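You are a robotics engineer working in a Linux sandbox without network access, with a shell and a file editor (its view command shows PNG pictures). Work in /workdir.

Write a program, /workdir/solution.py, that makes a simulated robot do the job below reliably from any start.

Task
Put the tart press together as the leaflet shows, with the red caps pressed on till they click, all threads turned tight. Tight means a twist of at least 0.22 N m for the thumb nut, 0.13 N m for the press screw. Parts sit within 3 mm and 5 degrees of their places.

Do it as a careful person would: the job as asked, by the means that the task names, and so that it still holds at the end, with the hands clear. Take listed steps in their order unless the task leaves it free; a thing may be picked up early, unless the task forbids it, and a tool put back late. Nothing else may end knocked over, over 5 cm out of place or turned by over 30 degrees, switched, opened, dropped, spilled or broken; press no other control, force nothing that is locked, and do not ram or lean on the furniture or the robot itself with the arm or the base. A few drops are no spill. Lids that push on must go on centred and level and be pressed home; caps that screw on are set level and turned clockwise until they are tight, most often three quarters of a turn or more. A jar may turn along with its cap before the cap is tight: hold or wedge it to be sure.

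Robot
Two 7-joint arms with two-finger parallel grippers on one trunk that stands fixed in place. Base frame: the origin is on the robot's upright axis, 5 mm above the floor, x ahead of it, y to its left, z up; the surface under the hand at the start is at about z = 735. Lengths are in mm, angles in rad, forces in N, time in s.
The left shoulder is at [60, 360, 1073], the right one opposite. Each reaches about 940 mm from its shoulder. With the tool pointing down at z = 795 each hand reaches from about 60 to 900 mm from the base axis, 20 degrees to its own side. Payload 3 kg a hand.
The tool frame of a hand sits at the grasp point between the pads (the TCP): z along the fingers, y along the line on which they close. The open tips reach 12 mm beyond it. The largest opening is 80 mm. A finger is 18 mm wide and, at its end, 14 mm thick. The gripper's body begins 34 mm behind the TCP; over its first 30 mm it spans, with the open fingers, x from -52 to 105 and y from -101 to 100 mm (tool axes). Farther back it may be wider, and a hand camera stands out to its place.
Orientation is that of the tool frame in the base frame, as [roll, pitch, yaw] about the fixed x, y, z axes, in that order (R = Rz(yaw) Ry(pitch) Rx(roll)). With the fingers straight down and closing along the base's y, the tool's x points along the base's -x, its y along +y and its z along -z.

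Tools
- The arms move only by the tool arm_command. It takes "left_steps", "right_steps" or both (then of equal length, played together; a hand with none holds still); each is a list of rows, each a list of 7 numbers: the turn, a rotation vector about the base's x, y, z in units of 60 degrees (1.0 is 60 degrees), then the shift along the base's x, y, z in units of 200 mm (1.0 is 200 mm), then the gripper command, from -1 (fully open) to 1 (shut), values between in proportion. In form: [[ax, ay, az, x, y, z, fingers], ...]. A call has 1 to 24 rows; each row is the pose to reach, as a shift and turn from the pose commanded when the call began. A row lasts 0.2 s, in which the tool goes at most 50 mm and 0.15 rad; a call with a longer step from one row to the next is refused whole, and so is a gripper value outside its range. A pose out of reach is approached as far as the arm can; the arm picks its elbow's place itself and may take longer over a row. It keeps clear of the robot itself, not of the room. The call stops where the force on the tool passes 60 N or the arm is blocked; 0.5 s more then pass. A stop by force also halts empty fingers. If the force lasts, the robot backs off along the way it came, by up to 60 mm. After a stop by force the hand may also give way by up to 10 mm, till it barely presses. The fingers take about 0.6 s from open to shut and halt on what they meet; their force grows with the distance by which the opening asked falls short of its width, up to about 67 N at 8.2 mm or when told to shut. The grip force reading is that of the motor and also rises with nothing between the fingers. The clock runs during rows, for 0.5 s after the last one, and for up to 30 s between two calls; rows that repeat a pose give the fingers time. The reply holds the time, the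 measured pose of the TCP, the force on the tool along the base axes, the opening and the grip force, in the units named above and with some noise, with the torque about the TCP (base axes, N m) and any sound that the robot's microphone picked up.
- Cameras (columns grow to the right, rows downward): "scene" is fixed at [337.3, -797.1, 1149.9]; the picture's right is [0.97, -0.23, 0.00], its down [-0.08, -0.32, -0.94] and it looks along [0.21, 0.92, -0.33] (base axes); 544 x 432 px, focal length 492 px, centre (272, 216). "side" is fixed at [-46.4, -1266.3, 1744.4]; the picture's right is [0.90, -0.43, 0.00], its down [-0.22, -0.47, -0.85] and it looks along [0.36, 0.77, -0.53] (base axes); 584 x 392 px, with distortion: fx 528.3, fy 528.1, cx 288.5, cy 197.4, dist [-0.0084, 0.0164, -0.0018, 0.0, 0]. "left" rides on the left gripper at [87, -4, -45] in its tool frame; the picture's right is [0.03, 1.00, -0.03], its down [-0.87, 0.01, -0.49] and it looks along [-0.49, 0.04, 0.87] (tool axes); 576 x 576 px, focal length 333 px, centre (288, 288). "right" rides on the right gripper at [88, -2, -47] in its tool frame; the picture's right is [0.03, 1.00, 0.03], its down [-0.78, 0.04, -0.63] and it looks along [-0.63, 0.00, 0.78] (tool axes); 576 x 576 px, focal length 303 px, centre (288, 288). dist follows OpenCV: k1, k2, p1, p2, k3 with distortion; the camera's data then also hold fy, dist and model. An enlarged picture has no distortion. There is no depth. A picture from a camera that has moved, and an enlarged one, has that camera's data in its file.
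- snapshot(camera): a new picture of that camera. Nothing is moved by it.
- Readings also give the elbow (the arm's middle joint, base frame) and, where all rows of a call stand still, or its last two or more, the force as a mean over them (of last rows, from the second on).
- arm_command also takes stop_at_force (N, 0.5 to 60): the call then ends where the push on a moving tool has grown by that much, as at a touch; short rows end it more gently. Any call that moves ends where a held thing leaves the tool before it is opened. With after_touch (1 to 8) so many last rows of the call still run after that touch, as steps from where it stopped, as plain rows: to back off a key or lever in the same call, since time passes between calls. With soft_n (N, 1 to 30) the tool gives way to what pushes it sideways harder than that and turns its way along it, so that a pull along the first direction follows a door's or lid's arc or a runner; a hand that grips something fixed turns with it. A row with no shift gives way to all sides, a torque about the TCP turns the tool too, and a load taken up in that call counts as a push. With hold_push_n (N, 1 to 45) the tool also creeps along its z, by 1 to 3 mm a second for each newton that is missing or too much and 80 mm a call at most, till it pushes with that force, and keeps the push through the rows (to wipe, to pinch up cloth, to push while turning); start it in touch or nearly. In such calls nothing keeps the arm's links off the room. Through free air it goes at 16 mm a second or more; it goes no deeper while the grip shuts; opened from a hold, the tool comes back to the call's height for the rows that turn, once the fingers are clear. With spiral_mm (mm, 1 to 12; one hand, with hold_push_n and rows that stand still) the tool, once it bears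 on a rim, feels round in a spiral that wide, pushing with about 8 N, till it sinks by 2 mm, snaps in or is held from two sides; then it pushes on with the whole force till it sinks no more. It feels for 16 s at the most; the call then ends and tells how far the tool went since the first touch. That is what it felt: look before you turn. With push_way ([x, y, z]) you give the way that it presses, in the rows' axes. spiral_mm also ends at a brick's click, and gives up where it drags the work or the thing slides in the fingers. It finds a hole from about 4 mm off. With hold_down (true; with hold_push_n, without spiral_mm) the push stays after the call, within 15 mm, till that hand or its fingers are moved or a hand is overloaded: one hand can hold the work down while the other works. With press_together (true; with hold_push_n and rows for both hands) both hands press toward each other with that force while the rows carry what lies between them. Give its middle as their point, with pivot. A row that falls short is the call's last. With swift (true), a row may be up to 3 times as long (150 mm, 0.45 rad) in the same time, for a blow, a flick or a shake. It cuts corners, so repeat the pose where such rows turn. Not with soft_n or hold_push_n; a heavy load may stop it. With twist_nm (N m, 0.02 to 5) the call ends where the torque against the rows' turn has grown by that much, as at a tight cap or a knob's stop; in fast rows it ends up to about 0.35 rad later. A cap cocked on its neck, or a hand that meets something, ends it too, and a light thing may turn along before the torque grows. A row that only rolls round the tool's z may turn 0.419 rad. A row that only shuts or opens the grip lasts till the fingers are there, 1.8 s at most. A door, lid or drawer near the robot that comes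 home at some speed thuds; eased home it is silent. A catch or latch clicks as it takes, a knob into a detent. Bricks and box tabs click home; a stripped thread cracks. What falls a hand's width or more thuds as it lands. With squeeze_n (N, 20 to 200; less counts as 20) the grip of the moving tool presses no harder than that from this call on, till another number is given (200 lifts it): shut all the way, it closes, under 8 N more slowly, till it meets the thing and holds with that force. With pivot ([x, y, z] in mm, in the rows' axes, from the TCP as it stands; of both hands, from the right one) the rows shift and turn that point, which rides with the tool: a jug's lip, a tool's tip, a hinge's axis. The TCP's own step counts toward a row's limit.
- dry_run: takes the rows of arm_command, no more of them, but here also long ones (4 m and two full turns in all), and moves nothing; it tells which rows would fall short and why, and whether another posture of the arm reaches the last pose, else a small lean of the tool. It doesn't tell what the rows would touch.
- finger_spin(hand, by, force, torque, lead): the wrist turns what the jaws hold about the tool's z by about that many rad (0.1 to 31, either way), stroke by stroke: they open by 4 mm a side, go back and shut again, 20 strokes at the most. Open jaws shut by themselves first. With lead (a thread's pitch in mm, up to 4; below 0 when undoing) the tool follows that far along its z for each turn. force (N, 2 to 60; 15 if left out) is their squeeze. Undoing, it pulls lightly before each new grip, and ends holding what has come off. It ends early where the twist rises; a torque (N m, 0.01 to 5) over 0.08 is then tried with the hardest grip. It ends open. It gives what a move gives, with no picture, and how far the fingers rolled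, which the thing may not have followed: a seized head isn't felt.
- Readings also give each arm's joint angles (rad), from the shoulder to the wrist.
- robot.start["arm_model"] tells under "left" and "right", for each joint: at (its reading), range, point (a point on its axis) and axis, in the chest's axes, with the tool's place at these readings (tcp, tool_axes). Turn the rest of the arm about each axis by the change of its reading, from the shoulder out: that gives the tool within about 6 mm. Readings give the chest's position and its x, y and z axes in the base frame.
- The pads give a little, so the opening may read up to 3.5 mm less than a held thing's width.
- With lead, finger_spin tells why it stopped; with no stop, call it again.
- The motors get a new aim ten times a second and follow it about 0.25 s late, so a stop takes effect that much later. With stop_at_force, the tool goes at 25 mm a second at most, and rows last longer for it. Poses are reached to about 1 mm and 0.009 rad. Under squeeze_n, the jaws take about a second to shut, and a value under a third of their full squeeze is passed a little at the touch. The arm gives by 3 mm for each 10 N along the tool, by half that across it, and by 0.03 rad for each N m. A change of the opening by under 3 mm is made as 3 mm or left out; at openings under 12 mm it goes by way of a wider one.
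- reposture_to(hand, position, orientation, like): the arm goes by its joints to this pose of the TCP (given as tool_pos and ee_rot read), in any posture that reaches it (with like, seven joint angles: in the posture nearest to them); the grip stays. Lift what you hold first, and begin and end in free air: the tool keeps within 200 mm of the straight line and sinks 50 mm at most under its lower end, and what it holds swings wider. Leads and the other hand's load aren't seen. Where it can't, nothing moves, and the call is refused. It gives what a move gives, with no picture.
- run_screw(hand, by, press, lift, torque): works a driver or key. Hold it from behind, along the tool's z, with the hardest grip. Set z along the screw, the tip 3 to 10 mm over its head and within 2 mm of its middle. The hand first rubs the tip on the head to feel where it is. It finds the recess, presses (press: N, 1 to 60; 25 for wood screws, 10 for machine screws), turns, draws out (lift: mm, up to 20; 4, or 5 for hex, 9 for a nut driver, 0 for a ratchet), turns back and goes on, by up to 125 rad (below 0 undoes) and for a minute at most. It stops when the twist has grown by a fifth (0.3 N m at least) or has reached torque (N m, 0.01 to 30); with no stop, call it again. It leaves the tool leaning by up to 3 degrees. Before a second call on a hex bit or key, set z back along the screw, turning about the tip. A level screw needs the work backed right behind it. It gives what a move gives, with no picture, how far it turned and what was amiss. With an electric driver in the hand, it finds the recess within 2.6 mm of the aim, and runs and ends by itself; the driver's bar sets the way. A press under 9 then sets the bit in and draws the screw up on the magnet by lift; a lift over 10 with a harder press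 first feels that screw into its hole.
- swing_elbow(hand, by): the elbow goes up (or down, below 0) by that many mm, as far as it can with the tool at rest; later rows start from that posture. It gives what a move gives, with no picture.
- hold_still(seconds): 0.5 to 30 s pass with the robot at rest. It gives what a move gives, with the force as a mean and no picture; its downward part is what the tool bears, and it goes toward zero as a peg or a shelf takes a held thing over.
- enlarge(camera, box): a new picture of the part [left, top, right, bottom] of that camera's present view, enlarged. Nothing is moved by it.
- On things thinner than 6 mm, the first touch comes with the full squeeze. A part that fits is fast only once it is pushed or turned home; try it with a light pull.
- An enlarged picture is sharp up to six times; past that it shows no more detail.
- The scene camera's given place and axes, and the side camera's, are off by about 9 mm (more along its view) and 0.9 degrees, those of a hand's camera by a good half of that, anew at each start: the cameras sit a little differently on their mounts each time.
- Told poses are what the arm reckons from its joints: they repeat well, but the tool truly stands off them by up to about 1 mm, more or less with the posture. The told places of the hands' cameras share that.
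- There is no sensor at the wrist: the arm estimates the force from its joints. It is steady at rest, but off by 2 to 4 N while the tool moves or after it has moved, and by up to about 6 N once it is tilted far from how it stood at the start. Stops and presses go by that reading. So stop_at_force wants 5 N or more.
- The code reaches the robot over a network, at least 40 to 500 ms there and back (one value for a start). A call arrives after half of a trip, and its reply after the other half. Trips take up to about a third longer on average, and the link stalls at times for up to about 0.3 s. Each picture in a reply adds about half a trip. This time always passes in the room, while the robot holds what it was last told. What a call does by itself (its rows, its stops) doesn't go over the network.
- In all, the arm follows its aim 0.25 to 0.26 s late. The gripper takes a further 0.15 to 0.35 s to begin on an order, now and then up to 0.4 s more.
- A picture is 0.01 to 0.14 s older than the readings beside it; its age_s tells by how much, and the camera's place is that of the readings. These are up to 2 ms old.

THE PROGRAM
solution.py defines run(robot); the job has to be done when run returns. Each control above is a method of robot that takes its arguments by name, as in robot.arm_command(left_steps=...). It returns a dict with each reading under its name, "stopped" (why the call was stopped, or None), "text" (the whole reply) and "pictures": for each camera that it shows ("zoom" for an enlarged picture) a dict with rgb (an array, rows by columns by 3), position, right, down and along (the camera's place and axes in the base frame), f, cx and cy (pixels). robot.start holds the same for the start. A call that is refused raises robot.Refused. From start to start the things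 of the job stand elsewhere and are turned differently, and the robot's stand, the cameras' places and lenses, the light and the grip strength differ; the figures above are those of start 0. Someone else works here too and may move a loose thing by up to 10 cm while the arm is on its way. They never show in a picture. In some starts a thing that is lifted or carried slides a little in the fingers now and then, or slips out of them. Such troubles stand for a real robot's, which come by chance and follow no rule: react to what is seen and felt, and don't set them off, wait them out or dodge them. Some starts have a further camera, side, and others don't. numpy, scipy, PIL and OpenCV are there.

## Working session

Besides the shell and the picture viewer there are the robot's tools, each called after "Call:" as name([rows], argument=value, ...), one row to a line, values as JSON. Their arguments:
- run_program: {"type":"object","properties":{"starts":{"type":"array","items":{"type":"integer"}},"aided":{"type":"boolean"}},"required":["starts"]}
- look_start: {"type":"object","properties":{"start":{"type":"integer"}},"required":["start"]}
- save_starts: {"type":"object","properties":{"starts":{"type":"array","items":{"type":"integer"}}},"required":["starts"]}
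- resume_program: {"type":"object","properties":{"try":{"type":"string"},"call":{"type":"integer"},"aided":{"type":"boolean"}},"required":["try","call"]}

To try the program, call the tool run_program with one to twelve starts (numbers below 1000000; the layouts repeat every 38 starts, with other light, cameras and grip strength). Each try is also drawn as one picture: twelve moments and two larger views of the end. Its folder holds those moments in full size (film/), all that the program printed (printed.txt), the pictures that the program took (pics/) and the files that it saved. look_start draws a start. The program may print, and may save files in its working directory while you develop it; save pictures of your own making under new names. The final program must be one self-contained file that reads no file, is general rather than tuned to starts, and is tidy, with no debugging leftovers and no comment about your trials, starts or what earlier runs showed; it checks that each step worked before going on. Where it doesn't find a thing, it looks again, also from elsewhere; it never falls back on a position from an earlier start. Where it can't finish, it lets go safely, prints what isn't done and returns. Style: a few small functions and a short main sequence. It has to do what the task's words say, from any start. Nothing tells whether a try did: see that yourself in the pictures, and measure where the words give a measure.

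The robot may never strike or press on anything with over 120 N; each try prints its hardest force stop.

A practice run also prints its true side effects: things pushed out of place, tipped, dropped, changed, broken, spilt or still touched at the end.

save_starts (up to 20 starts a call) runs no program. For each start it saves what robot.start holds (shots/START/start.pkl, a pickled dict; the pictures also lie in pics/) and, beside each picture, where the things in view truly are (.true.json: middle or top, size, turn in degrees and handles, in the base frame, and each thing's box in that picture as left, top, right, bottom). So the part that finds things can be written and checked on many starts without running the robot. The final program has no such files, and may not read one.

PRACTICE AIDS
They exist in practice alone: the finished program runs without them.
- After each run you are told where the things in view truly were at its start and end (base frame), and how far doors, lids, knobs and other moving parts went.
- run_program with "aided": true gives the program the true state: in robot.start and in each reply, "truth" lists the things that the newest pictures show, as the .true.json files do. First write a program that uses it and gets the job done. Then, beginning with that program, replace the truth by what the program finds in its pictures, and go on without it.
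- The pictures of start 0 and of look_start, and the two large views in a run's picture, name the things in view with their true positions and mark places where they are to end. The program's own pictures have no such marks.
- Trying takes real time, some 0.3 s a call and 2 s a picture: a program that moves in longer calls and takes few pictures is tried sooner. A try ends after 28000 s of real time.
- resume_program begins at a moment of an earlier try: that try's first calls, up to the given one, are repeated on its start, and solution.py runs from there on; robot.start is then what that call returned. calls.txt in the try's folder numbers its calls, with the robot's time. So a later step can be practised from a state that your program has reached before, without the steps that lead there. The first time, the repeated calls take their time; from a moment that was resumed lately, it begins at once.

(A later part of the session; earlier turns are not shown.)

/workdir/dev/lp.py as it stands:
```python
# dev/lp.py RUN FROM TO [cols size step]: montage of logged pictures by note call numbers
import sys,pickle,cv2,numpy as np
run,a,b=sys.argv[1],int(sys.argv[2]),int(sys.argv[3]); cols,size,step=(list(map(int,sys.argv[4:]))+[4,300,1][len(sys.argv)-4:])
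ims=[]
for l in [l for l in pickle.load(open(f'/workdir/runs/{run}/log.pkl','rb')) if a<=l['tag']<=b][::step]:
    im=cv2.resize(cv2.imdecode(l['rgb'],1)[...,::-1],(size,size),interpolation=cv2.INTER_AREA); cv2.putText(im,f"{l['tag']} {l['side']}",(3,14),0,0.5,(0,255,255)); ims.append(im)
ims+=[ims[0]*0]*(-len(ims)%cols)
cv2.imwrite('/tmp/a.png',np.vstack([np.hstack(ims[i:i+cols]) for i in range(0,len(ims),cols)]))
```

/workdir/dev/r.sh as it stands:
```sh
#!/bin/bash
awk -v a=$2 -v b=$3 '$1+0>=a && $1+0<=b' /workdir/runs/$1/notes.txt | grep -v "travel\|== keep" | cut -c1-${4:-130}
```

View /workdir/runs/046_start52/film.png

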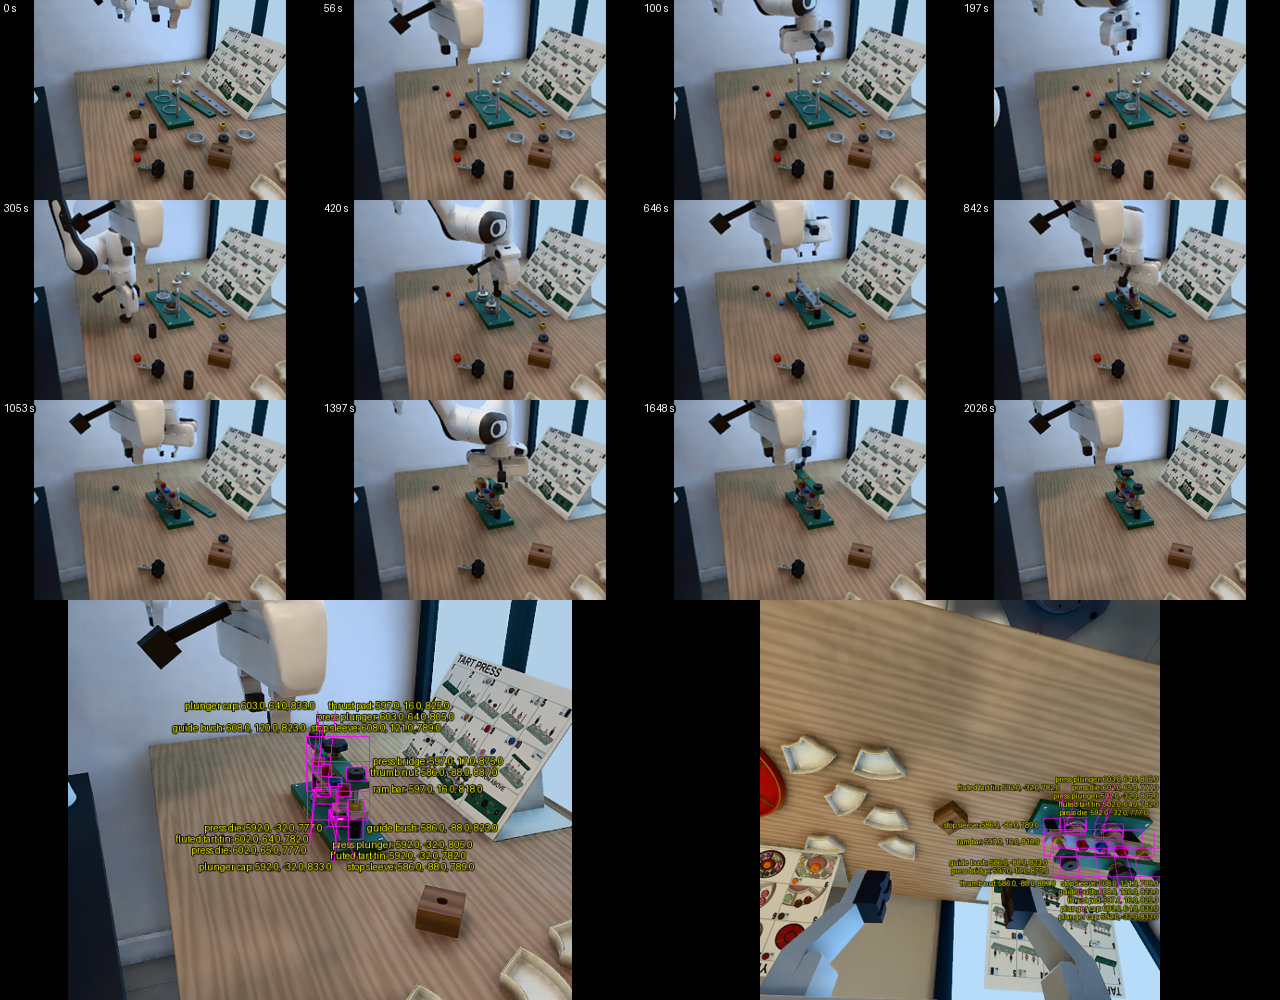

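```bash
cd /workdir; dev/r.sh 046_start53 575 745 150 | grep "spin\|twist\|seated\|thread\|finger_spin" | sed 's/stopped in row/row/; s/the twist at the wrist rose to the torque asked for/TORQUE/' | cut -c1-125 | grep -v "\* arm_command"; echo; dev/r.sh 046_start54 560 700 150 | grep "spin \|twist\|seated\|thread" | grep -v "\* " | sed 's/stopped in row/row/; s/the twist at the wrist rose to the torque asked for/TORQUE/'| cut -c1-100
```

```text
588   thread -0.10 0.00 [-2.30 2.80 -2.20]
594   seated nut [0.25 0.12 7.42] [-1.53 0.31] 0.86
599    * finger_spin {'fingers rolled': 12.008, 'strokes': 5}
599   spin 7.42 12.01 False [0.23 -0.12 5.24] [-0.15 0.14 0.09]
603    * finger_spin {'fingers rolled': 12.008, 'strokes': 5}
603   spin 5.06 12.01 False [0.13 0.48 2.44] [0.05 0.03 0.09]
607    * finger_spin {'fingers rolled': 9.966, 'strokes': 6}
607   spin stop TORQUE
607   spin 2.70 9.97 True [0.53 0.78 1.24] [-0.08 0.22 0.09]
611   twist 1 0.28 [0.01 -0.02 0.14] [0.30 2.80 -1.10] row 21 (left hand): the torque grew by 
614    * finger_spin {'fingers rolled': 1.641, 'strokes': 3}
614   spin stop TORQUE
614   spin 0.74 1.64 True [0.33 0.08 0.94] [-0.20 0.09 0.31]
618   twist 1 0.31 [-0.13 0.42 0.47] [-0.60 1.20 0.30] None
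621    * finger_spin {'fingers rolled': 3.002, 'strokes': 2}
621   spin 0.42 3.00 False [-0.07 1.28 0.14] [-0.17 -0.02 0.26]
625   twist 1 0.31 [0.07 -0.07 0.29] [1.10 2.70 0.30] None
628    * finger_spin {'fingers rolled': 5.812, 'strokes': 7}
628   spin 0 5.81 False [1.03 -0.52 0.34] [-0.01 0.16 0.06]
632   twist 1 0.32 [0.09 0.17 0.22] [3.90 3.10 -0.40] None
635    * finger_spin {'fingers rolled': 0.017, 'strokes': 2}
635   spin stop TORQUE
635   spin 0 0.02 True [-0.17 0.08 -0.16] [-0.24 0.03 0.01]
639   twist 2 0.01 [-0.32 0.33 -0.15] [-0.20 2.30 1.00] row 3 (left hand): the torque grew by t
645   seated nut [0.21 0.13 0.55] [-2.46 -0.83] 0.76
699   thread -0.20 0.00 [-0.80 -1.10 -0.40]
705   seated nut [-0.15 0.01 6.99] [-0.73 -1.41] 0.88
710    * finger_spin {'fingers rolled': 12.008, 'strokes': 5}
710   spin 6.99 12.01 False [0.50 -0.35 4.70] [-0.03 0.00 0.17]
714    * finger_spin {'fingers rolled': 12.008, 'strokes': 5}
714   spin 4.63 12.01 False [0.70 0.65 3.10] [0.18 0.01 0.00]
718    * finger_spin {'fingers rolled': 10.14, 'strokes': 6}
718   spin stop TORQUE
718   spin 2.27 10.14 True [0.40 -0.05 0.50] [-0.15 0.08 0.20]
722   twist 1 0.05 [-0.18 0.40 0.03] [0.70 0.50 0.70] row 6 (left hand): the torque grew by t
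725    * finger_spin {'fingers rolled': 3.002, 'strokes': 2}
725   spin 0.27 3.00 False [1.90 1.75 0.40] [0.02 0.26 0.15]
729   twist 1 0.31 [0.13 -0.13 0.45] [-1.20 -0.30 -0.30] None
732    * finger_spin {'fingers rolled': 7.103, 'strokes': 5}
732   spin stop TORQUE
732   spin 0 7.10 True [-0.10 0.45 0.70] [0.16 0.06 0.15]
736   twist 2 0.00 [0.07 0.07 0.21] [0.20 1.00 -0.60] row 3 (left hand): the torque grew by t
742   seated nut [-0.06 0.00 0.49] [-2.17 -1.94] 0.72

569   thread -0.20 0.00 [-1.10 0.50 -1.10]
575   seated nut [0.14 0.12 6.94] [-2.84 -0.14] 0.89
580   spin 6.94 12.01 False [0.07 0.09 4.96] [-0.14 0.24 -0.07]
584   spin 4.71 12.01 False [-0.13 -0.11 2.86] [-0.12 0.00 0.05]
588   spin 2.47 12.01 False [0.17 -0.11 -0.34] [0.17 -0.09 -0.05]
592   twist 0 0.31 [-0.13 0.33 -0.07] [4.70 0.50 -0.60] None
595   spin stop TORQUE
595   spin 0.23 10.65 True [0.17 -0.01 -0.24] [0.19 0.17 -0.01]
599   twist 0 0.31 [0.13 0.14 0.41] [1.00 0.60 -1.00] None
602   spin 0 3.00 False [-0.23 0.29 -0.24] [0.09 0.01 -0.05]
606   twist 1 0.15 [-0.40 0.06 0.05] [1.50 1.10 -0.70] row 11 (right hand): the torque grew by
609   spin 0 12.01 False [1.17 -0.41 -0.74] [-0.03 0.05 -0.01]
613   twist 1 0.31 [-0.26 0.25 -0.02] [1.30 0.80 -1.40] None
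616   spin 0 12.01 False [-0.23 -0.11 -0.84] [-0.12 0.27 -0.13]
620   twist 1 0.32 [0.26 0.09 -0.04] [0.40 -0.10 -0.60] None
623   spin 0 12.01 False [-0.03 -0.01 -0.44] [-0.04 -0.04 -0.03]
627   twist 2 0.12 [-0.07 0.08 -0.20] [1.10 0.80 -1.20] row 10 (right hand): the torque grew by
633   seated nut [0.04 0.08 -0.01] [-6.24 0.80] 0.81
654   thread -0.20 0.10 [-2.30 0.30 0.00]
660   seated nut [-0.07 0.10 7.26] [-4.71 -2.25] 0.88
665   spin 7.26 12.01 False [0.05 -0.15 5.30] [-0.04 -0.26 0.02]
669   spin 5.03 12.01 False [-0.55 -0.75 2.60] [0.05 -0.23 -0.08]
673   spin 2.79 12.01 False [0.05 -0.05 0.70] [-0.09 -0.16 -0.05]
677   twist 0 0.32 [-0.17 -0.23 -0.03] [-2.40 0.60 0.50] None
680   spin stop it turns too hard, or the strokes slip, at about 0.48 N m
680   spin 0.55 4.00 True [-0.65 0.15 0.40] [-0.03 -0.24 -0.05]
685   twist 1 0.03 [-0.02 -0.20 -0.03] [-3.60 1.30 2.20] row 4 (left hand): the torque grew by t
688   spin 0 3.00 False [-0.25 -0.15 0.20] [0.02 -0.15 -0.07]
692   twist 2 0.01 [-0.24 -0.21 -0.03] [-2.00 0.90 0.10] row 4 (left hand): the torque grew by t
698   seated nut [-0.07 0.05 0.23] [-8.51 -3.95] 0.83
```

Call:
run_program(starts=[42,45,46,47,49], aided=true)

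```text
start 42: the program ran to its end; ended at 2286 s after 975 calls; force stops 0; side effects: none; picture: runs/047_start42/film.png
truly, at the start (base frame, mm): press die middle [407.0, 218.0, 754.0], turned -71.0 degrees; fluted tart tin middle [529.0, -118.0, 754.0], turned -156.0 degrees; press plunger middle [561.0, 553.0, 774.0], turned 57.0 degrees; stop sleeve middle [468.0, 27.0, 767.0], turned 13.0 degrees; guide bush middle [786.0, -218.0, 755.0], turned 100.0 degrees; press die middle [586.0, 471.0, 754.0], turned 66.0 degrees; fluted tart tin middle [355.0, 334.0, 754.0], turned -43.0 degrees; press plunger middle [778.0, 472.0, 774.0], turned -68.0 degrees; stop sleeve middle [510.0, 123.0, 767.0], turned -64.0 degrees; guide bush middle [795.0, -74.0, 755.0], turned 152.0 degrees; ram bar middle [754.0, 193.0, 751.0], turned 98.0 degrees; thrust pad middle [484.0, 198.0, 754.0], turned -178.0 degrees; press bridge middle [675.0, 217.0, 753.0], turned 109.0 degrees; plunger cap middle [593.0, 391.0, 754.0], turned 155.0 degrees; thumb nut middle [657.0, 73.0, 753.0], turned -40.0 degrees; plunger cap middle [645.0, 167.0, 754.0], turned 4.0 degrees
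truly, at the end (base frame, mm): press die middle [576.0, 145.0, 774.0], turned -8.0 degrees; fluted tart tin middle [572.0, 239.0, 779.0], turned 145.0 degrees; press plunger middle [577.0, 146.0, 802.0], turned 120.0 degrees; stop sleeve middle [579.0, 90.0, 786.0], turned 10.0 degrees; guide bush middle [580.0, 90.0, 819.0], turned 103.0 degrees; press die middle [572.0, 239.0, 774.0], turned 24.0 degrees; fluted tart tin middle [577.0, 146.0, 779.0], turned 64.0 degrees; press plunger middle [572.0, 239.0, 802.0], turned -130.0 degrees; stop sleeve middle [569.0, 295.0, 786.0], turned -75.0 degrees; guide bush middle [569.0, 295.0, 819.0], turned -40.0 degrees; ram bar middle [574.0, 193.0, 814.0], turned -87.0 degrees; thrust pad middle [574.0, 193.0, 821.0], turned 136.0 degrees; press bridge middle [574.0, 193.0, 870.0], turned 93.0 degrees; plunger cap middle [572.0, 239.0, 829.0], turned -177.0 degrees; thumb nut middle [569.0, 295.0, 882.0], turned 40.0 degrees; plunger cap middle [577.0, 146.0, 829.0], turned -117.0 degrees
The tart press is put together.

start 45: the program ran to its end; ended at 2193 s after 907 calls; force stops 0; side effects: none; picture: runs/047_start45/film.png
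truly, at the start (base frame, mm): press die middle [503.0, -248.0, 744.0], turned 147.0 degrees; fluted tart tin middle [677.0, -268.0, 744.0], turned -27.0 degrees; press plunger middle [645.0, 287.0, 763.0], turned -3.0 degrees; stop sleeve middle [415.0, -116.0, 756.0], turned -9.0 degrees; guide bush middle [556.0, -288.0, 745.0], turned 81.0 degrees; press die middle [787.0, 176.0, 744.0], turned -82.0 degrees; fluted tart tin middle [494.0, -54.0, 744.0], turned 4.0 degrees; press plunger middle [563.0, 245.0, 763.0], turned 24.0 degrees; stop sleeve middle [825.0, -241.0, 756.0], turned 155.0 degrees; guide bush middle [698.0, 404.0, 745.0], turned 141.0 degrees; ram bar middle [762.0, -27.0, 741.0], turned 100.0 degrees; thrust pad middle [459.0, -18.0, 744.0], turned 154.0 degrees; press bridge middle [684.0, 104.0, 743.0], turned 99.0 degrees; plunger cap middle [713.0, -191.0, 744.0], turned -159.0 degrees; thumb nut middle [425.0, 187.0, 743.0], turned 137.0 degrees; plunger cap middle [653.0, -197.0, 744.0], turned 2.0 degrees
truly, at the end (base frame, mm): press die middle [602.0, 39.0, 763.0], turned 88.0 degrees; fluted tart tin middle [602.0, 39.0, 768.0], turned -12.0 degrees; press plunger middle [602.0, 39.0, 791.0], turned -62.0 degrees; stop sleeve middle [601.0, 93.0, 775.0], turned -9.0 degrees; guide bush middle [603.0, -106.0, 808.0], turned 81.0 degrees; press die middle [603.0, -53.0, 763.0], turned -18.0 degrees; fluted tart tin middle [603.0, -53.0, 768.0], turned 69.0 degrees; press plunger middle [603.0, -52.0, 791.0], turned 82.0 degrees; stop sleeve middle [604.0, -107.0, 775.0], turned 154.0 degrees; guide bush middle [601.0, 93.0, 808.0], turned 141.0 degrees; ram bar middle [602.0, -7.0, 802.0], turned 91.0 degrees; thrust pad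 middle [602.0, -7.0, 809.0], turned 100.0 degrees; press bridge middle [602.0, -6.0, 857.0], turned 91.0 degrees; plunger cap middle [603.0, -52.0, 817.0], turned -99.0 degrees; thumb nut middle [601.0, 93.0, 868.0], turned 5.0 degrees; plunger cap middle [602.0, 39.0, 817.0], turned -162.0 degrees
Looking again: the fingers missed the screw.
The tart press is put together.

start 46: the program ran to its end; ended at 2665 s after 1172 calls; force stops 0; side effects: none; picture: runs/047_start46/film.png
truly, at the start (base frame, mm): press die middle [446.0, -85.0, 748.0], turned 53.0 degrees; fluted tart tin middle [551.0, -311.0, 747.0], turned -158.0 degrees; press plunger middle [677.0, -300.0, 767.0], turned 145.0 degrees; stop sleeve middle [410.0, 100.0, 760.0], turned 113.0 degrees; guide bush middle [352.0, -41.0, 749.0], turned 138.0 degrees; press die middle [444.0, -255.0, 748.0], turned 111.0 degrees; fluted tart tin middle [525.0, 262.0, 747.0], turned -110.0 degrees; press plunger middle [772.0, -314.0, 767.0], turned 127.0 degrees; stop sleeve middle [842.0, 222.0, 760.0], turned 40.0 degrees; guide bush middle [402.0, -439.0, 749.0], turned -64.0 degrees; ram bar middle [750.0, -84.0, 745.0], turned -99.0 degrees; thrust pad middle [752.0, 206.0, 748.0], turned 102.0 degrees; press bridge middle [676.0, -40.0, 747.0], turned 85.0 degrees; plunger cap middle [685.0, 189.0, 747.0], turned 168.0 degrees; thumb nut middle [566.0, -230.0, 747.0], turned 1.0 degrees; plunger cap middle [721.0, -410.0, 747.0], turned -150.0 degrees
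truly, at the end (base frame, mm): press die middle [571.0, -94.0, 767.0], turned 107.0 degrees; fluted tart tin middle [571.0, -94.0, 772.0], turned -104.0 degrees; press plunger middle [571.0, -94.0, 795.0], turned -161.0 degrees; stop sleeve middle [586.0, 52.0, 779.0], turned 110.0 degrees; guide bush middle [586.0, 51.0, 812.0], turned 137.0 degrees; press die middle [580.0, -2.0, 767.0], turned 0.0 degrees; fluted tart tin middle [581.0, -3.0, 772.0], turned -176.0 degrees; press plunger middle [581.0, -3.0, 795.0], turned 60.0 degrees; stop sleeve middle [566.0, -148.0, 779.0], turned 59.0 degrees; guide bush middle [565.0, -148.0, 812.0], turned -45.0 degrees; ram bar middle [576.0, -48.0, 807.0], turned 84.0 degrees; thrust pad middle [576.0, -48.0, 813.0], turned 152.0 degrees; press bridge middle [575.0, -49.0, 861.0], turned 84.0 degrees; plunger cap middle [581.0, -3.0, 821.0], turned 108.0 degrees; thumb nut middle [586.0, 52.0, 873.0], turned -26.0 degrees; plunger cap middle [571.0, -94.0, 821.0], turned -101.0 degrees
Looking again: the tin is not between the fingers.
Looking again: no screw is to be seen.
The tart press is put together.

start 47: the program ran to its end; ended at 2262 s after 837 calls; force stops 0; side effects: none; picture: runs/047_start47/film.png
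truly, at the start (base frame, mm): press die middle [873.0, -316.0, 748.0], turned -7.0 degrees; fluted tart tin middle [504.0, -30.0, 748.0], turned -46.0 degrees; press plunger middle [651.0, 180.0, 767.0], turned -39.0 degrees; stop sleeve middle [765.0, -253.0, 760.0], turned 73.0 degrees; guide bush middle [454.0, 199.0, 749.0], turned -155.0 degrees; press die middle [521.0, 55.0, 748.0], turned 50.0 degrees; fluted tart tin middle [799.0, 240.0, 748.0], turned -180.0 degrees; press plunger middle [708.0, 285.0, 767.0], turned 61.0 degrees; stop sleeve middle [792.0, -298.0, 760.0], turned 114.0 degrees; guide bush middle [668.0, -430.0, 749.0], turned -106.0 degrees; ram bar middle [807.0, -18.0, 745.0], turned 104.0 degrees; thrust pad middle [535.0, -430.0, 748.0], turned -65.0 degrees; press bridge middle [708.0, -26.0, 747.0], turned -100.0 degrees; plunger cap middle [456.0, -135.0, 748.0], turned 45.0 degrees; thumb nut middle [721.0, -248.0, 747.0], turned 143.0 degrees; plunger cap middle [657.0, -275.0, 748.0], turned -91.0 degrees
truly, at the end (base frame, mm): press die middle [611.0, 27.0, 767.0], turned 115.0 degrees; fluted tart tin middle [611.0, 27.0, 772.0], turned -103.0 degrees; press plunger middle [612.0, 27.0, 794.0], turned -107.0 degrees; stop sleeve middle [616.0, -117.0, 779.0], turned 94.0 degrees; guide bush middle [610.0, 81.0, 811.0], turned -155.0 degrees; press die middle [614.0, -64.0, 767.0], turned 108.0 degrees; fluted tart tin middle [614.0, -63.0, 772.0], turned -118.0 degrees; press plunger middle [615.0, -63.0, 794.0], turned 123.0 degrees; stop sleeve middle [610.0, 81.0, 779.0], turned 114.0 degrees; guide bush middle [616.0, -117.0, 811.0], turned -110.0 degrees; ram bar middle [613.0, -18.0, 806.0], turned -88.0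 degrees; thrust pad middle [612.0, -18.0, 812.0], turned -118.0 degrees; press bridge middle [613.0, -18.0, 860.0], turned 92.0 degrees; plunger cap middle [615.0, -63.0, 820.0], turned 101.0 degrees; thumb nut middle [616.0, -117.0, 871.0], turned 132.0 degrees; plunger cap middle [612.0, 27.0, 820.0], turned -122.0 degrees
The tart press is put together.

start 49: the program ran to its end; ended at 2133 s after 915 calls; force stops 0; side effects: none; picture: runs/047_start49/film.png
truly, at the start (base frame, mm): press die middle [458.0, 166.0, 755.0], turned -5.0 degrees; fluted tart tin middle [472.0, -117.0, 755.0], turned -146.0 degrees; press plunger middle [538.0, 153.0, 774.0], turned -108.0 degrees; stop sleeve middle [784.0, -118.0, 767.0], turned 113.0 degrees; guide bush middle [708.0, 444.0, 756.0], turned 174.0 degrees; press die middle [709.0, -101.0, 755.0], turned -100.0 degrees; fluted tart tin middle [536.0, 81.0, 755.0], turned 83.0 degrees; press plunger middle [533.0, -15.0, 774.0], turned 113.0 degrees; stop sleeve middle [778.0, 539.0, 767.0], turned -63.0 degrees; guide bush middle [608.0, -111.0, 756.0], turned 41.0 degrees; ram bar middle [740.0, 280.0, 752.0], turned 83.0 degrees; thrust pad middle [624.0, 375.0, 755.0], turned -44.0 degrees; press bridge middle [826.0, 55.0, 754.0], turned 76.0 degrees; plunger cap middle [447.0, -271.0, 755.0], turned 78.0 degrees; thumb nut middle [488.0, 48.0, 754.0], turned 18.0 degrees; plunger cap middle [571.0, -289.0, 755.0], turned -59.0 degrees
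truly, at the end (base frame, mm): press die middle [658.0, 161.0, 774.0], turned -68.0 degrees; fluted tart tin middle [658.0, 161.0, 779.0], turned 150.0 degrees; press plunger middle [659.0, 161.0, 801.0], turned -172.0 degrees; stop sleeve middle [661.0, 215.0, 786.0], turned 113.0 degrees; guide bush middle [651.0, 17.0, 818.0], turned 176.0 degrees; press die middle [654.0, 70.0, 774.0], turned -44.0 degrees; fluted tart tin middle [654.0, 70.0, 779.0], turned 105.0 degrees; press plunger middle [654.0, 71.0, 801.0], turned 169.0 degrees; stop sleeve middle [652.0, 17.0, 786.0], turned -62.0 degrees; guide bush middle [662.0, 215.0, 818.0], turned 28.0 degrees; ram bar middle [657.0, 116.0, 813.0], turned 87.0 degrees; thrust pad middle [656.0, 116.0, 820.0], turned 8.0 degrees; press bridge middle [657.0, 116.0, 867.0], turned -93.0 degrees; plunger cap middle [659.0, 161.0, 828.0], turned 20.0 degrees; thumb nut middle [651.0, 17.0, 878.0], turned 82.0 degrees; plunger cap middle [654.0, 71.0, 828.0], turned -52.0 degrees
Looking again: something is in the way of the ram bar.
The tart press is put together.
```

```bash
cd /workdir; for s in 45 46 49; do echo "-- $s"; grep -v "travel\|== keep" runs/047_start$s/notes.txt | grep -B4 -A3 TROUBLE | cut -c1-140; done; echo; grep -n "loose [0-9]" runs/047_start46/notes.txt | cut -c1-150; grep "inspected" runs/047_start46/notes.txt | cut -c1-100
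```

```text
-- 45
705   held screw [-12.19 -0.10 1.92] [0.10 -149.21 -0.04] 0.19 0.35 SLID
706    * arm_command {'stopped in row 1 (right hand)': 'the held thing left the tool; the commanded pose is now the measured one'}
706    move right [-0.18 -0.51 -0.22] [0.22 2.18 0.27] [-1.50 -1.40 -1.10]
706   gripped -15.35 [-1.50 -1.40 -1.10]
706   TROUBLE the fingers missed the screw
717   posture [0.15 1.00 -0.20 0.81 0.17 1.35 -3.14] ([[ 0.19  1.01 -0.3   0.81  0.26  1.36 -3.17]] [0.66])
723 inspected screw 1.88 [861.17 -293.92 20.81] 72.73 0.23 
790 inspected screw 1.87 [862.79 -284.48 20.77] 72.73 0.52 
-- 46
160    bare (1.03)
160 mount tin left 3.00 [524.96 262.74 738.54] [-1.00 -0.00 0.00] [580.48 -2.31 788.13] [-0.41 0.91 0.00]
167   loose tin [0.38 -0.52 -0.03] 0.72
170   held tin [-0.20 0.01 -0.31] [0.02 -1.81 -0.00] 0.08 0.10 
170   TROUBLE the tin is not between the fingers
177   posture [0.08 -0.07 0.13 2.44 0.01 0.77 1.77] ([[ 0.18 -0.07  0.02  2.44  0.    0.77  1.78]] [0.66])
181   posture [0.32 -0.07 -0.11 2.44 -0.02 0.77 -2.92] ([[ 0.18 -0.07  0.02  2.44  0.    0.77 -2.94]] [0.00])
187 inspected tin 1.21 [512.79 247.68 25.75] 100.14 0.08 
-- 49
291 mount ram bar left 2.67 [740.68 279.58 745.79] [-0.12 -0.93 0.34] [655.97 118.42 822.09] [-0.05 -0.94 0.34]
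295   base [0.33 -0.40 0.07] 2.10 0.79
299   loose ram bar [-0.50 0.32 0.41] 0.86
299    along 0.00
302   TROUBLE something is in the way of the ram bar
319    sides (1147.40 12.18)
319 inspected ram bar 1.20 [770.97 364.87 5.82] 0.00 0.80 
367 loose 10 ((blo 694 -253 0.56) (ram 770 364 0.80) (scr 816 -290 1.87) (bus 708 443 1.17) (nut 584 486 1.27) (cap 571 -288 1.28) (bus 608 

5:64 loose 18 ((blo 632 -443 0.61) (scr 615 -146 1.41) (plu 772 -313 1.10) (cap 721 -409 1.18) (plu 677 -299 1.19) (tin 524 262 1.21) (nut 492 20 1.21
107:322 loose 14 ((blo 632 -443 0.64) (tin 552 198 0.67) (plu 772 -313 1.10) (cap 721 -409 1.18) (plu 677 -299 1.19) (nut 492 20 1.21) (bus 403 -439 1
453:1023 loose 1 ((blo 636 -446 0.60) (scr 630 -162 0.38))
116 inspected die 0.00 [460.37 -79.43 13.26] 0.00 0.74 
187 inspected tin 1.21 [512.79 247.68 25.75] 100.14 0.08 
254 inspected tin 2.37 [552.17 198.16 13.14] 0.00 0.67 
273 inspected screw 1.16 [567.93 -91.35 26.30] 15.76 0.34 
288 inspected screw 0.79 [580.25 -2.25 29.30] 15.87 0.35 
307 inspected screw 0.56 [590.75 -108.68 11.84] 58.90 0.36 
322 inspected screw 0.35 [576.29 12.20 27.76] 19.63 0.26 
470 inspected ram bar 0.00 [725.72 -231.81 6.11] 0.00 0.82 
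588 inspected bush 0.00 [379.48 -0.13 13.34] 0.00 0.80 
783 inspected bridge 0.00 [719.07 -44.11 7.34] 0.00 0.88 
899 inspected nut 0.00 [419.31 0.99 9.08] 0.00 0.81 
1023 inspected screw 1.51 [639.23 -112.13 21.09] 72.73 0.38 
1056 inspected screw 0.00 [435.11 0.75 21.48] 72.73 0.51 
1089 inspected screw 0.00 [379.90 -39.27 20.82] 72.73 0.48 
```

```bash
cd /workdir; dev/r.sh 047_start45 690 830 150 | grep -v "posture\|\* "; python3 dev/lp.py 047_start45 700 724 3 380 1
```

```text
695   base [0.05 0.15 0.08] 0.05 0.72
695   seated nut [0.02 0.12 0.34] [-6.86 0.08] 0.78
695 move screw right 8.84 [805.63 -291.95 739.87] [-0.53 -0.85 0.00] [420.00 -3.33 778.01] [-1.00 -0.00 -0.00]
702   loose screw [0.53 3.11 0.03] 0.42
705   held screw [-12.19 -0.10 1.92] [0.10 -149.21 -0.04] 0.19 0.35 SLID
706    move right [-0.18 -0.51 -0.22] [0.22 2.18 0.27] [-1.50 -1.40 -1.10]
706   gripped -15.35 [-1.50 -1.40 -1.10]
706   TROUBLE the fingers missed the screw
723 inspected screw 1.88 [861.17 -293.92 20.81] 72.73 0.23 
790 inspected screw 1.87 [862.79 -284.48 20.77] 72.73 0.52 
790 loose 1 ((blo 628 -350 0.59) (scr 813 -272 0.52))
790 move screw right 8.54 [813.13 -272.91 739.82] [0.16 0.97 0.19] [416.63 1.39 777.88] [0.06 -0.98 0.19]
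794   loose screw [-0.34 -0.93 0.00] 0.60
797   held screw [0.48 0.01 -0.33] [0.47 -0.06 0.10] 0.56 0.61 
798   gripped 0.45 [-2.50 1.10 -1.70]
803   held screw [0.32 0.09 0.47] [-0.08 0.32 0.05] 0.47 0.54 
806   set down [0.49 0.36 -0.12]
823 inspected screw 0.00 [419.52 -0.56 20.69] 74.07 0.50 
823 mount screw left 3.91 [470.86 -0.85 740.94] [0.74 -0.00 0.68] [604.07 -4.25 886.83] [0.48 0.70 -0.52]
827   loose screw [-0.15 3.74 -0.00] 0.50
830   held screw [-0.69 -0.02 0.43] [0.05 -10.39 -0.03] 0.47 0.47 
```

View /tmp/a.png

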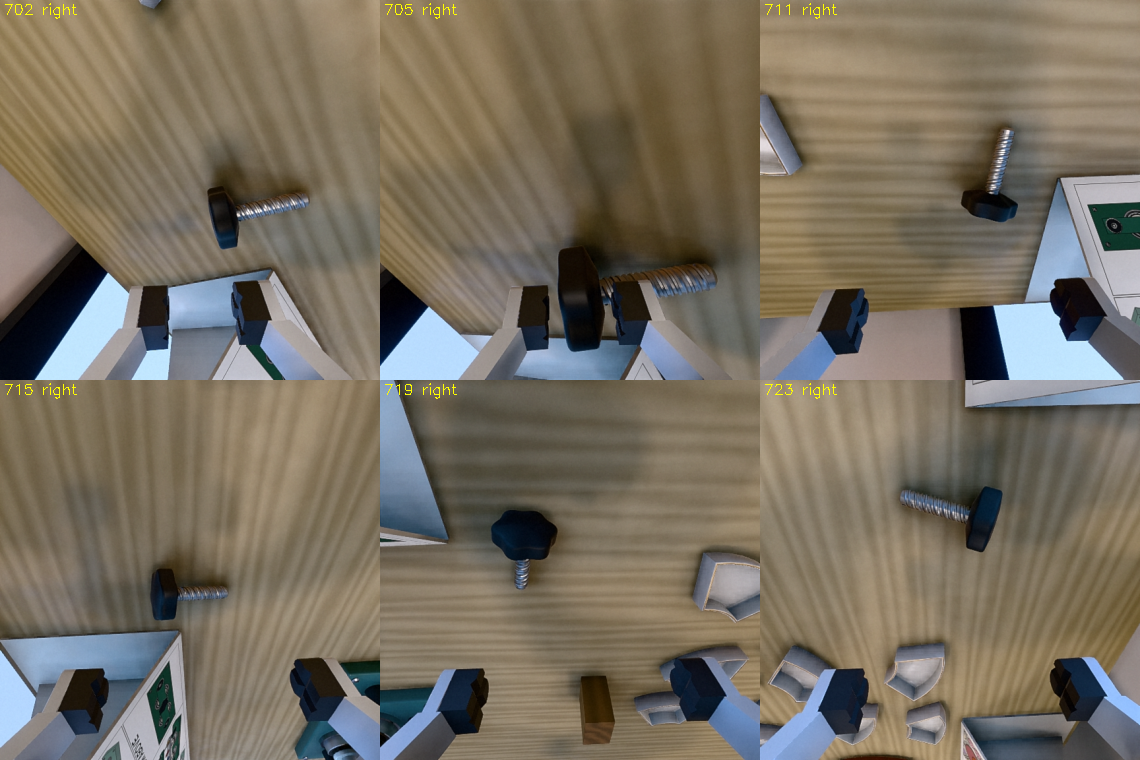

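Call:
run_program(starts=[50,61,55,56,57], aided=true)

```text
start 50: the program ran to its end; ended at 2321 s after 911 calls; force stops 0; side effects: none; picture: runs/048_start50/film.png
truly, at the start (base frame, mm): press die middle [776.0, 140.0, 757.0], turned 94.0 degrees; fluted tart tin middle [578.0, -331.0, 757.0], turned -167.0 degrees; press plunger middle [668.0, 227.0, 776.0], turned 67.0 degrees; stop sleeve middle [686.0, 342.0, 769.0], turned -83.0 degrees; guide bush middle [761.0, -335.0, 758.0], turned 62.0 degrees; press die middle [598.0, 218.0, 757.0], turned -18.0 degrees; fluted tart tin middle [612.0, -278.0, 757.0], turned -147.0 degrees; press plunger middle [664.0, -192.0, 776.0], turned 33.0 degrees; stop sleeve middle [804.0, -315.0, 769.0], turned 175.0 degrees; guide bush middle [535.0, -252.0, 758.0], turned -108.0 degrees; ram bar middle [758.0, -128.0, 754.0], turned -86.0 degrees; thrust pad middle [435.0, 337.0, 757.0], turned 98.0 degrees; press bridge middle [673.0, -39.0, 756.0], turned -88.0 degrees; plunger cap middle [391.0, -209.0, 757.0], turned -159.0 degrees; thumb nut middle [488.0, 23.0, 756.0], turned -30.0 degrees; plunger cap middle [680.0, -249.0, 757.0], turned 138.0 degrees
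truly, at the end (base frame, mm): press die middle [575.0, -99.0, 776.0], turned 150.0 degrees; fluted tart tin middle [575.0, -100.0, 781.0], turned -133.0 degrees; press plunger middle [583.0, -12.0, 802.0], turned 3.0 degrees; stop sleeve middle [588.0, 43.0, 788.0], turned -88.0 degrees; guide bush middle [588.0, 42.0, 819.0], turned 65.0 degrees; press die middle [584.0, -11.0, 776.0], turned -83.0 degrees; fluted tart tin middle [584.0, -12.0, 781.0], turned 148.0 degrees; press plunger middle [575.0, -101.0, 802.0], turned 133.0 degrees; stop sleeve middle [571.0, -152.0, 788.0], turned -168.0 degrees; guide bush middle [571.0, -152.0, 819.0], turned -148.0 degrees; ram bar middle [579.0, -56.0, 814.0], turned -95.0 degrees; thrust pad middle [579.0, -56.0, 821.0], turned 148.0 degrees; press bridge middle [580.0, -56.0, 867.0], turned -95.0 degrees; plunger cap middle [575.0, -101.0, 828.0], turned -118.0 degrees; thumb nut middle [588.0, 42.0, 878.0], turned -13.0 degrees; plunger cap middle [583.0, -12.0, 828.0], turned 78.0 degrees
Looking again: the sleeve is not between the fingers.
The tart press is put together.

start 61: the program ran to its end; ended at 1990 s after 905 calls; force stops 0; side effects: none; picture: runs/048_start61/film.png
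truly, at the start (base frame, mm): press die middle [798.0, 289.0, 754.0], turned 74.0 degrees; fluted tart tin middle [707.0, -288.0, 754.0], turned 38.0 degrees; press plunger middle [561.0, 290.0, 774.0], turned 152.0 degrees; stop sleeve middle [783.0, -56.0, 767.0], turned -168.0 degrees; guide bush middle [531.0, -240.0, 755.0], turned 10.0 degrees; press die middle [382.0, 12.0, 754.0], turned -177.0 degrees; fluted tart tin middle [612.0, -248.0, 754.0], turned -32.0 degrees; press plunger middle [699.0, 211.0, 774.0], turned -123.0 degrees; stop sleeve middle [675.0, -224.0, 767.0], turned 86.0 degrees; guide bush middle [642.0, 403.0, 755.0], turned -115.0 degrees; ram bar middle [655.0, -16.0, 751.0], turned 104.0 degrees; thrust pad middle [344.0, -176.0, 754.0], turned -72.0 degrees; press bridge middle [723.0, -2.0, 753.0], turned -83.0 degrees; plunger cap middle [415.0, -87.0, 754.0], turned 0.0 degrees; thumb nut middle [466.0, -204.0, 753.0], turned 136.0 degrees; plunger cap middle [387.0, -133.0, 754.0], turned 124.0 degrees
truly, at the end (base frame, mm): press die middle [561.0, 29.0, 774.0], turned 39.0 degrees; fluted tart tin middle [561.0, 30.0, 779.0], turned -82.0 degrees; press plunger middle [561.0, 29.0, 802.0], turned 92.0 degrees; stop sleeve middle [562.0, 84.0, 786.0], turned -168.0 degrees; guide bush middle [561.0, -118.0, 819.0], turned -11.0 degrees; press die middle [561.0, -63.0, 774.0], turned -117.0 degrees; fluted tart tin middle [562.0, -64.0, 779.0], turned 42.0 degrees; press plunger middle [562.0, -64.0, 802.0], turned -63.0 degrees; stop sleeve middle [561.0, -118.0, 786.0], turned 81.0 degrees; guide bush middle [561.0, 84.0, 819.0], turned -115.0 degrees; ram bar middle [561.0, -17.0, 814.0], turned -90.0 degrees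; thrust pad middle [561.0, -17.0, 820.0], turned -122.0 degrees; press bridge middle [561.0, -17.0, 869.0], turned -90.0 degrees; plunger cap middle [562.0, -64.0, 829.0], turned 55.0 degrees; thumb nut middle [562.0, -119.0, 880.0], turned 18.0 degrees; plunger cap middle [561.0, 29.0, 829.0], turned 68.0 degrees
Looking again: the screw is not between the fingers.
The tart press is put together.

start 55: the program ran to its end; ended at 2332 s after 1029 calls; force stops 1, the hardest at 60 N; side effects: none; picture: runs/048_start55/film.png
truly, at the start (base frame, mm): press die middle [746.0, -252.0, 757.0], turned -94.0 degrees; fluted tart tin middle [410.0, -50.0, 756.0], turned -52.0 degrees; press plunger middle [536.0, -234.0, 776.0], turned 75.0 degrees; stop sleeve middle [593.0, 302.0, 769.0], turned 117.0 degrees; guide bush middle [776.0, -80.0, 758.0], turned 94.0 degrees; press die middle [708.0, 481.0, 757.0], turned 88.0 degrees; fluted tart tin middle [542.0, 293.0, 756.0], turned 30.0 degrees; press plunger middle [805.0, 368.0, 776.0], turned 110.0 degrees; stop sleeve middle [625.0, -96.0, 769.0], turned -129.0 degrees; guide bush middle [492.0, 173.0, 758.0], turned 52.0 degrees; ram bar middle [675.0, 82.0, 753.0], turned -95.0 degrees; thrust pad middle [718.0, -125.0, 756.0], turned -10.0 degrees; press bridge middle [767.0, 126.0, 755.0], turned 84.0 degrees; plunger cap middle [418.0, -222.0, 756.0], turned -53.0 degrees; thumb nut middle [669.0, 378.0, 755.0], turned 11.0 degrees; plunger cap middle [508.0, 60.0, 756.0], turned 176.0 degrees
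truly, at the end (base frame, mm): press die middle [593.0, 123.0, 776.0], turned -148.0 degrees; fluted tart tin middle [588.0, 32.0, 781.0], turned 5.0 degrees; press plunger middle [594.0, 122.0, 803.0], turned 12.0 degrees; stop sleeve middle [597.0, 177.0, 788.0], turned 107.0 degrees; guide bush middle [597.0, 177.0, 820.0], turned 95.0 degrees; press die middle [587.0, 32.0, 776.0], turned 145.0 degrees; fluted tart tin middle [593.0, 123.0, 781.0], turned -35.0 degrees; press plunger middle [588.0, 32.0, 803.0], turned 166.0 degrees; stop sleeve middle [585.0, -21.0, 788.0], turned 139.0 degrees; guide bush middle [585.0, -21.0, 820.0], turned 53.0 degrees; ram bar middle [591.0, 77.0, 815.0], turned -94.0 degrees; thrust pad middle [590.0, 78.0, 821.0], turned 41.0 degrees; press bridge middle [591.0, 78.0, 869.0], turned 86.0 degrees; plunger cap middle [594.0, 122.0, 829.0], turned -120.0 degrees; thumb nut middle [584.0, -22.0, 880.0], turned 173.0 degrees; plunger cap middle [588.0, 32.0, 829.0], turned -123.0 degrees
Looking again: the sleeve is not where it was.
Looking again: the nut slipped out of the fingers.
The tart press is put together.

start 56: the program ran to its end; ended at 2752 s after 1066 calls; force stops 0; side effects: none; picture: runs/048_start56/film.png
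truly, at the start (base frame, mm): press die middle [400.0, -178.0, 743.0], turned 170.0 degrees; fluted tart tin middle [829.0, -340.0, 742.0], turned 70.0 degrees; press plunger middle [713.0, -201.0, 762.0], turned -166.0 degrees; stop sleeve middle [595.0, 331.0, 755.0], turned 123.0 degrees; guide bush middle [490.0, 218.0, 744.0], turned -27.0 degrees; press die middle [754.0, -374.0, 743.0], turned 153.0 degrees; fluted tart tin middle [632.0, 200.0, 742.0], turned -16.0 degrees; press plunger middle [598.0, 250.0, 762.0], turned 12.0 degrees; stop sleeve middle [433.0, -116.0, 755.0], turned 124.0 degrees; guide bush middle [544.0, -333.0, 744.0], turned 155.0 degrees; ram bar middle [716.0, 142.0, 740.0], turned 78.0 degrees; thrust pad middle [748.0, -275.0, 742.0], turned 68.0 degrees; press bridge middle [772.0, -54.0, 741.0], turned -85.0 degrees; plunger cap middle [348.0, -157.0, 742.0], turned -47.0 degrees; thumb nut middle [463.0, -50.0, 741.0], turned -30.0 degrees; plunger cap middle [806.0, 317.0, 742.0], turned -168.0 degrees
truly, at the end (base frame, mm): press die middle [583.0, 11.0, 762.0], turned 87.0 degrees; fluted tart tin middle [576.0, -80.0, 767.0], turned 96.0 degrees; press plunger middle [576.0, -80.0, 789.0], turned -111.0 degrees; stop sleeve middle [586.0, 64.0, 774.0], turned 127.0 degrees; guide bush middle [587.0, 64.0, 806.0], turned -27.0 degrees; press die middle [576.0, -80.0, 762.0], turned 178.0 degrees; fluted tart tin middle [583.0, 10.0, 767.0], turned -65.0 degrees; press plunger middle [583.0, 10.0, 789.0], turned -52.0 degrees; stop sleeve middle [573.0, -133.0, 774.0], turned 142.0 degrees; guide bush middle [573.0, -133.0, 806.0], turned 150.0 degrees; ram bar middle [580.0, -35.0, 801.0], turned 86.0 degrees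; thrust pad middle [579.0, -35.0, 807.0], turned 119.0 degrees; press bridge middle [580.0, -34.0, 854.0], turned -94.0 degrees; plunger cap middle [576.0, -80.0, 815.0], turned 4.0 degrees; thumb nut middle [572.0, -133.0, 865.0], turned -24.0 degrees; plunger cap middle [583.0, 10.0, 815.0], turned 133.0 degrees
Looking again: the die is not between the fingers.
Looking again: the nut slipped out of the fingers.
The tart press is put together.

start 57: the program ran to its end; ended at 2263 s after 914 calls; force stops 0; side effects: none; picture: runs/048_start57/film.png
truly, at the start (base frame, mm): press die middle [563.0, 424.0, 741.0], turned 44.0 degrees; fluted tart tin middle [675.0, 295.0, 740.0], turned -33.0 degrees; press plunger middle [666.0, -174.0, 759.0], turned 68.0 degrees; stop sleeve middle [517.0, 35.0, 753.0], turned -25.0 degrees; guide bush middle [471.0, 6.0, 742.0], turned -47.0 degrees; press die middle [452.0, 68.0, 741.0], turned -175.0 degrees; fluted tart tin middle [707.0, 439.0, 740.0], turned 59.0 degrees; press plunger middle [776.0, 446.0, 759.0], turned 38.0 degrees; stop sleeve middle [587.0, 246.0, 753.0], turned -168.0 degrees; guide bush middle [778.0, 212.0, 742.0], turned -14.0 degrees; ram bar middle [687.0, 67.0, 737.0], turned -78.0 degrees; thrust pad middle [750.0, -355.0, 740.0], turned -153.0 degrees; press bridge middle [787.0, 35.0, 739.0], turned -73.0 degrees; plunger cap middle [816.0, -172.0, 740.0], turned 160.0 degrees; thumb nut middle [700.0, -229.0, 739.0], turned -21.0 degrees; plunger cap middle [607.0, -304.0, 740.0], turned 104.0 degrees
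truly, at the end (base frame, mm): press die middle [587.0, 97.0, 759.0], turned -12.0 degrees; fluted tart tin middle [587.0, 97.0, 764.0], turned -89.0 degrees; press plunger middle [593.0, 7.0, 786.0], turned 161.0 degrees; stop sleeve middle [596.0, -47.0, 771.0], turned -27.0 degrees; guide bush middle [596.0, -46.0, 803.0], turned -48.0 degrees; press die middle [592.0, 6.0, 759.0], turned -92.0 degrees; fluted tart tin middle [593.0, 7.0, 764.0], turned 123.0 degrees; press plunger middle [587.0, 97.0, 786.0], turned -17.0 degrees; stop sleeve middle [584.0, 149.0, 771.0], turned -134.0 degrees; guide bush middle [584.0, 149.0, 803.0], turned -15.0 degrees; ram bar middle [590.0, 52.0, 798.0], turned 94.0 degrees; thrust pad middle [589.0, 52.0, 804.0], turned 66.0 degrees; press bridge middle [590.0, 52.0, 851.0], turned -87.0 degrees; plunger cap middle [593.0, 7.0, 812.0], turned -137.0 degrees; thumb nut middle [584.0, 149.0, 862.0], turned -3.0 degrees; plunger cap middle [587.0, 97.0, 812.0], turned -103.0 degrees
Looking again: the tin is not between the fingers.
The tart press is put together.
```

```bash
cd /workdir; grep -B5 -A4 "passed its limit" runs/048_start55/notes.txt | cut -c1-150; for s in 55 56; do echo "-- $s"; grep -v "travel\|== keep\|posture" runs/048_start$s/notes.txt | grep -B3 -A5 "TROUBLE.*slipped" | cut -c1-130; done; grep -h "seated screw" runs/04[678]*/notes.txt | cut -c1-60 | paste - - 
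```

```text
495   travel 230
499   base [0.08 -0.40 -0.11] -1.42 0.64
499   seated bush [-0.15 -0.05 7.14] [1.17 -2.06] 0.70
499   travel 230
503   base [0.20 0.41 0.06] -0.54 0.68
507    * arm_command {'stopped in row 20 (right hand)': 'the force on the tool passed its limit at 60 N (the readings are from after the stop); the co
507    move right [17.19 3.80 -17.78] [-0.27 8.00 -1.49] [-2.50 0.40 1.50]
507   pressed bush 35 [-0.21 0.17 4.63] [-2.50 0.40 1.50]
511   pressed bush 45 [-0.01 -0.43 0.93] [-7.30 -1.10 41.80]
512   travel 230
-- 55
723   held nut [0.16 0.06 -0.63] [0.07 -4.53 -0.00] 0.77 0.79 
724   gripped -0.15 [-0.60 1.30 -0.90]
727    move left [-178.38 218.34 22.70] [-2.70 1.32 262.98] [-0.10 -2.70 -0.90]
727   TROUBLE the nut slipped out of the fingers
728    move left [-2.59 9.57 1.81] [3.21 5.00 -5.00] [1.60 -1.00 -1.00]
795 inspected nut 2.71 [674.09 264.78 8.68] 0.00 0.80 
795 loose 3 ((blo 625 -309 0.45) (nut 674 264 0.80) (scr 609 -147 0.53) (nut 827 -200 1.40))
795 mount nut left 2.10 [674.09 264.78 747.21] [0.34 0.94 0.00] [584.39 -21.13 888.45] [-0.93 -0.37 0.00]
799   loose nut [0.29 0.09 0.05] 0.82
-- 56
769   held nut [0.06 0.07 -0.72] [0.02 -11.88 -0.00] 0.75 0.77 
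770   gripped -0.69 [-0.70 -0.10 0.50]
773    move left [32.43 15.58 9.89] [-4.34 10.92 88.66] [1.40 2.30 -0.70]
773   TROUBLE the nut slipped out of the fingers
841 inspected nut 2.47 [590.05 258.12 8.96] 0.00 0.78 
841 loose 2 ((blo 607 -414 0.64) (nut 590 258 0.78) (scr 631 -239 1.79))
841 mount nut left 2.03 [590.05 258.12 733.85] [-1.00 0.00 0.00] [586.48 63.21 873.55] [-0.94 -0.35 0.00]
845   loose nut [0.97 -0.24 0.05] 0.81
848   held nut [-0.05 0.03 -0.50] [0.07 -12.15 0.00] 0.70 0.67 
993   seated screw [0.32 0.11 39.88] [5.11 -3.93] 0.47	1047   seated screw [0.03 -0.02 -0.87] [4.21 -4.74] 0.40
870   seated screw [0.85 0.05 47.19] [0.68 -8.58] 0.47	928   seated screw [0.35 0.16 1.33] [2.42 -14.68] 0.34
769   seated screw [-0.41 0.00 32.06] [1.27 5.60] 0.49	815   seated screw [-0.23 0.51 -0.75] [10.27 13.93] 0.39
797   seated screw [0.06 -0.20 38.91] [-4.64 -0.50] 0.56	851   seated screw [-0.17 0.05 -0.42] [-4.74 2.74] 0.47
957   seated screw [0.29 -0.10 40.11] [2.04 -2.85] 0.50	1011   seated screw [-0.11 0.61 -0.34] [14.12 2.46] 0.52
919   seated screw [0.43 -0.07 35.37] [6.19 -3.61] 0.55	969   seated screw [0.06 -0.07 -1.57] [9.18 0.09] 0.54
847   seated screw [0.20 0.21 39.09] [-2.36 1.94] 0.52	901   seated screw [0.01 -0.47 -1.03] [-14.18 3.32] 0.46
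1113   seated screw [-0.08 0.08 33.57] [-0.72 -6.33] 0.50	1166   seated screw [-0.12 0.43 -0.89] [6.39 -6.82] 0.41
777   seated screw [-0.33 -0.08 40.14] [-1.11 1.43] 0.49	831   seated screw [0.14 0.52 -0.76] [8.32 -1.19] 0.50
855   seated screw [-0.24 -0.22 39.02] [-1.67 4.10] 0.52	909   seated screw [0.19 -0.21 -1.01] [-5.37 -0.06] 0.43
859   seated screw [0.19 -0.20 29.86] [-1.67 -3.23] 0.52	905   seated screw [-0.06 0.19 -0.82] [3.33 -3.48] 0.52
977   seated screw [0.17 0.18 31.07] [-1.06 1.86] 0.50	1023   seated screw [0.02 -0.31 -1.10] [-7.86 2.53] 0.40
1014   seated screw [0.50 -0.17 30.95] [2.11 -5.58] 0.48	1060   seated screw [-0.14 0.07 -1.91] [1.90 -3.17] 0.36
855   seated screw [0.52 -0.27 31.53] [1.78 -7.37] 0.49	908   seated screw [0.01 -0.17 -1.06] [4.02 -4.51] 0.51
841   seated screw [0.20 -0.26 43.70] [-2.39 -3.19] 0.49	899   seated screw [0.11 0.01 -0.44] [-1.92 -5.49] 0.43
```

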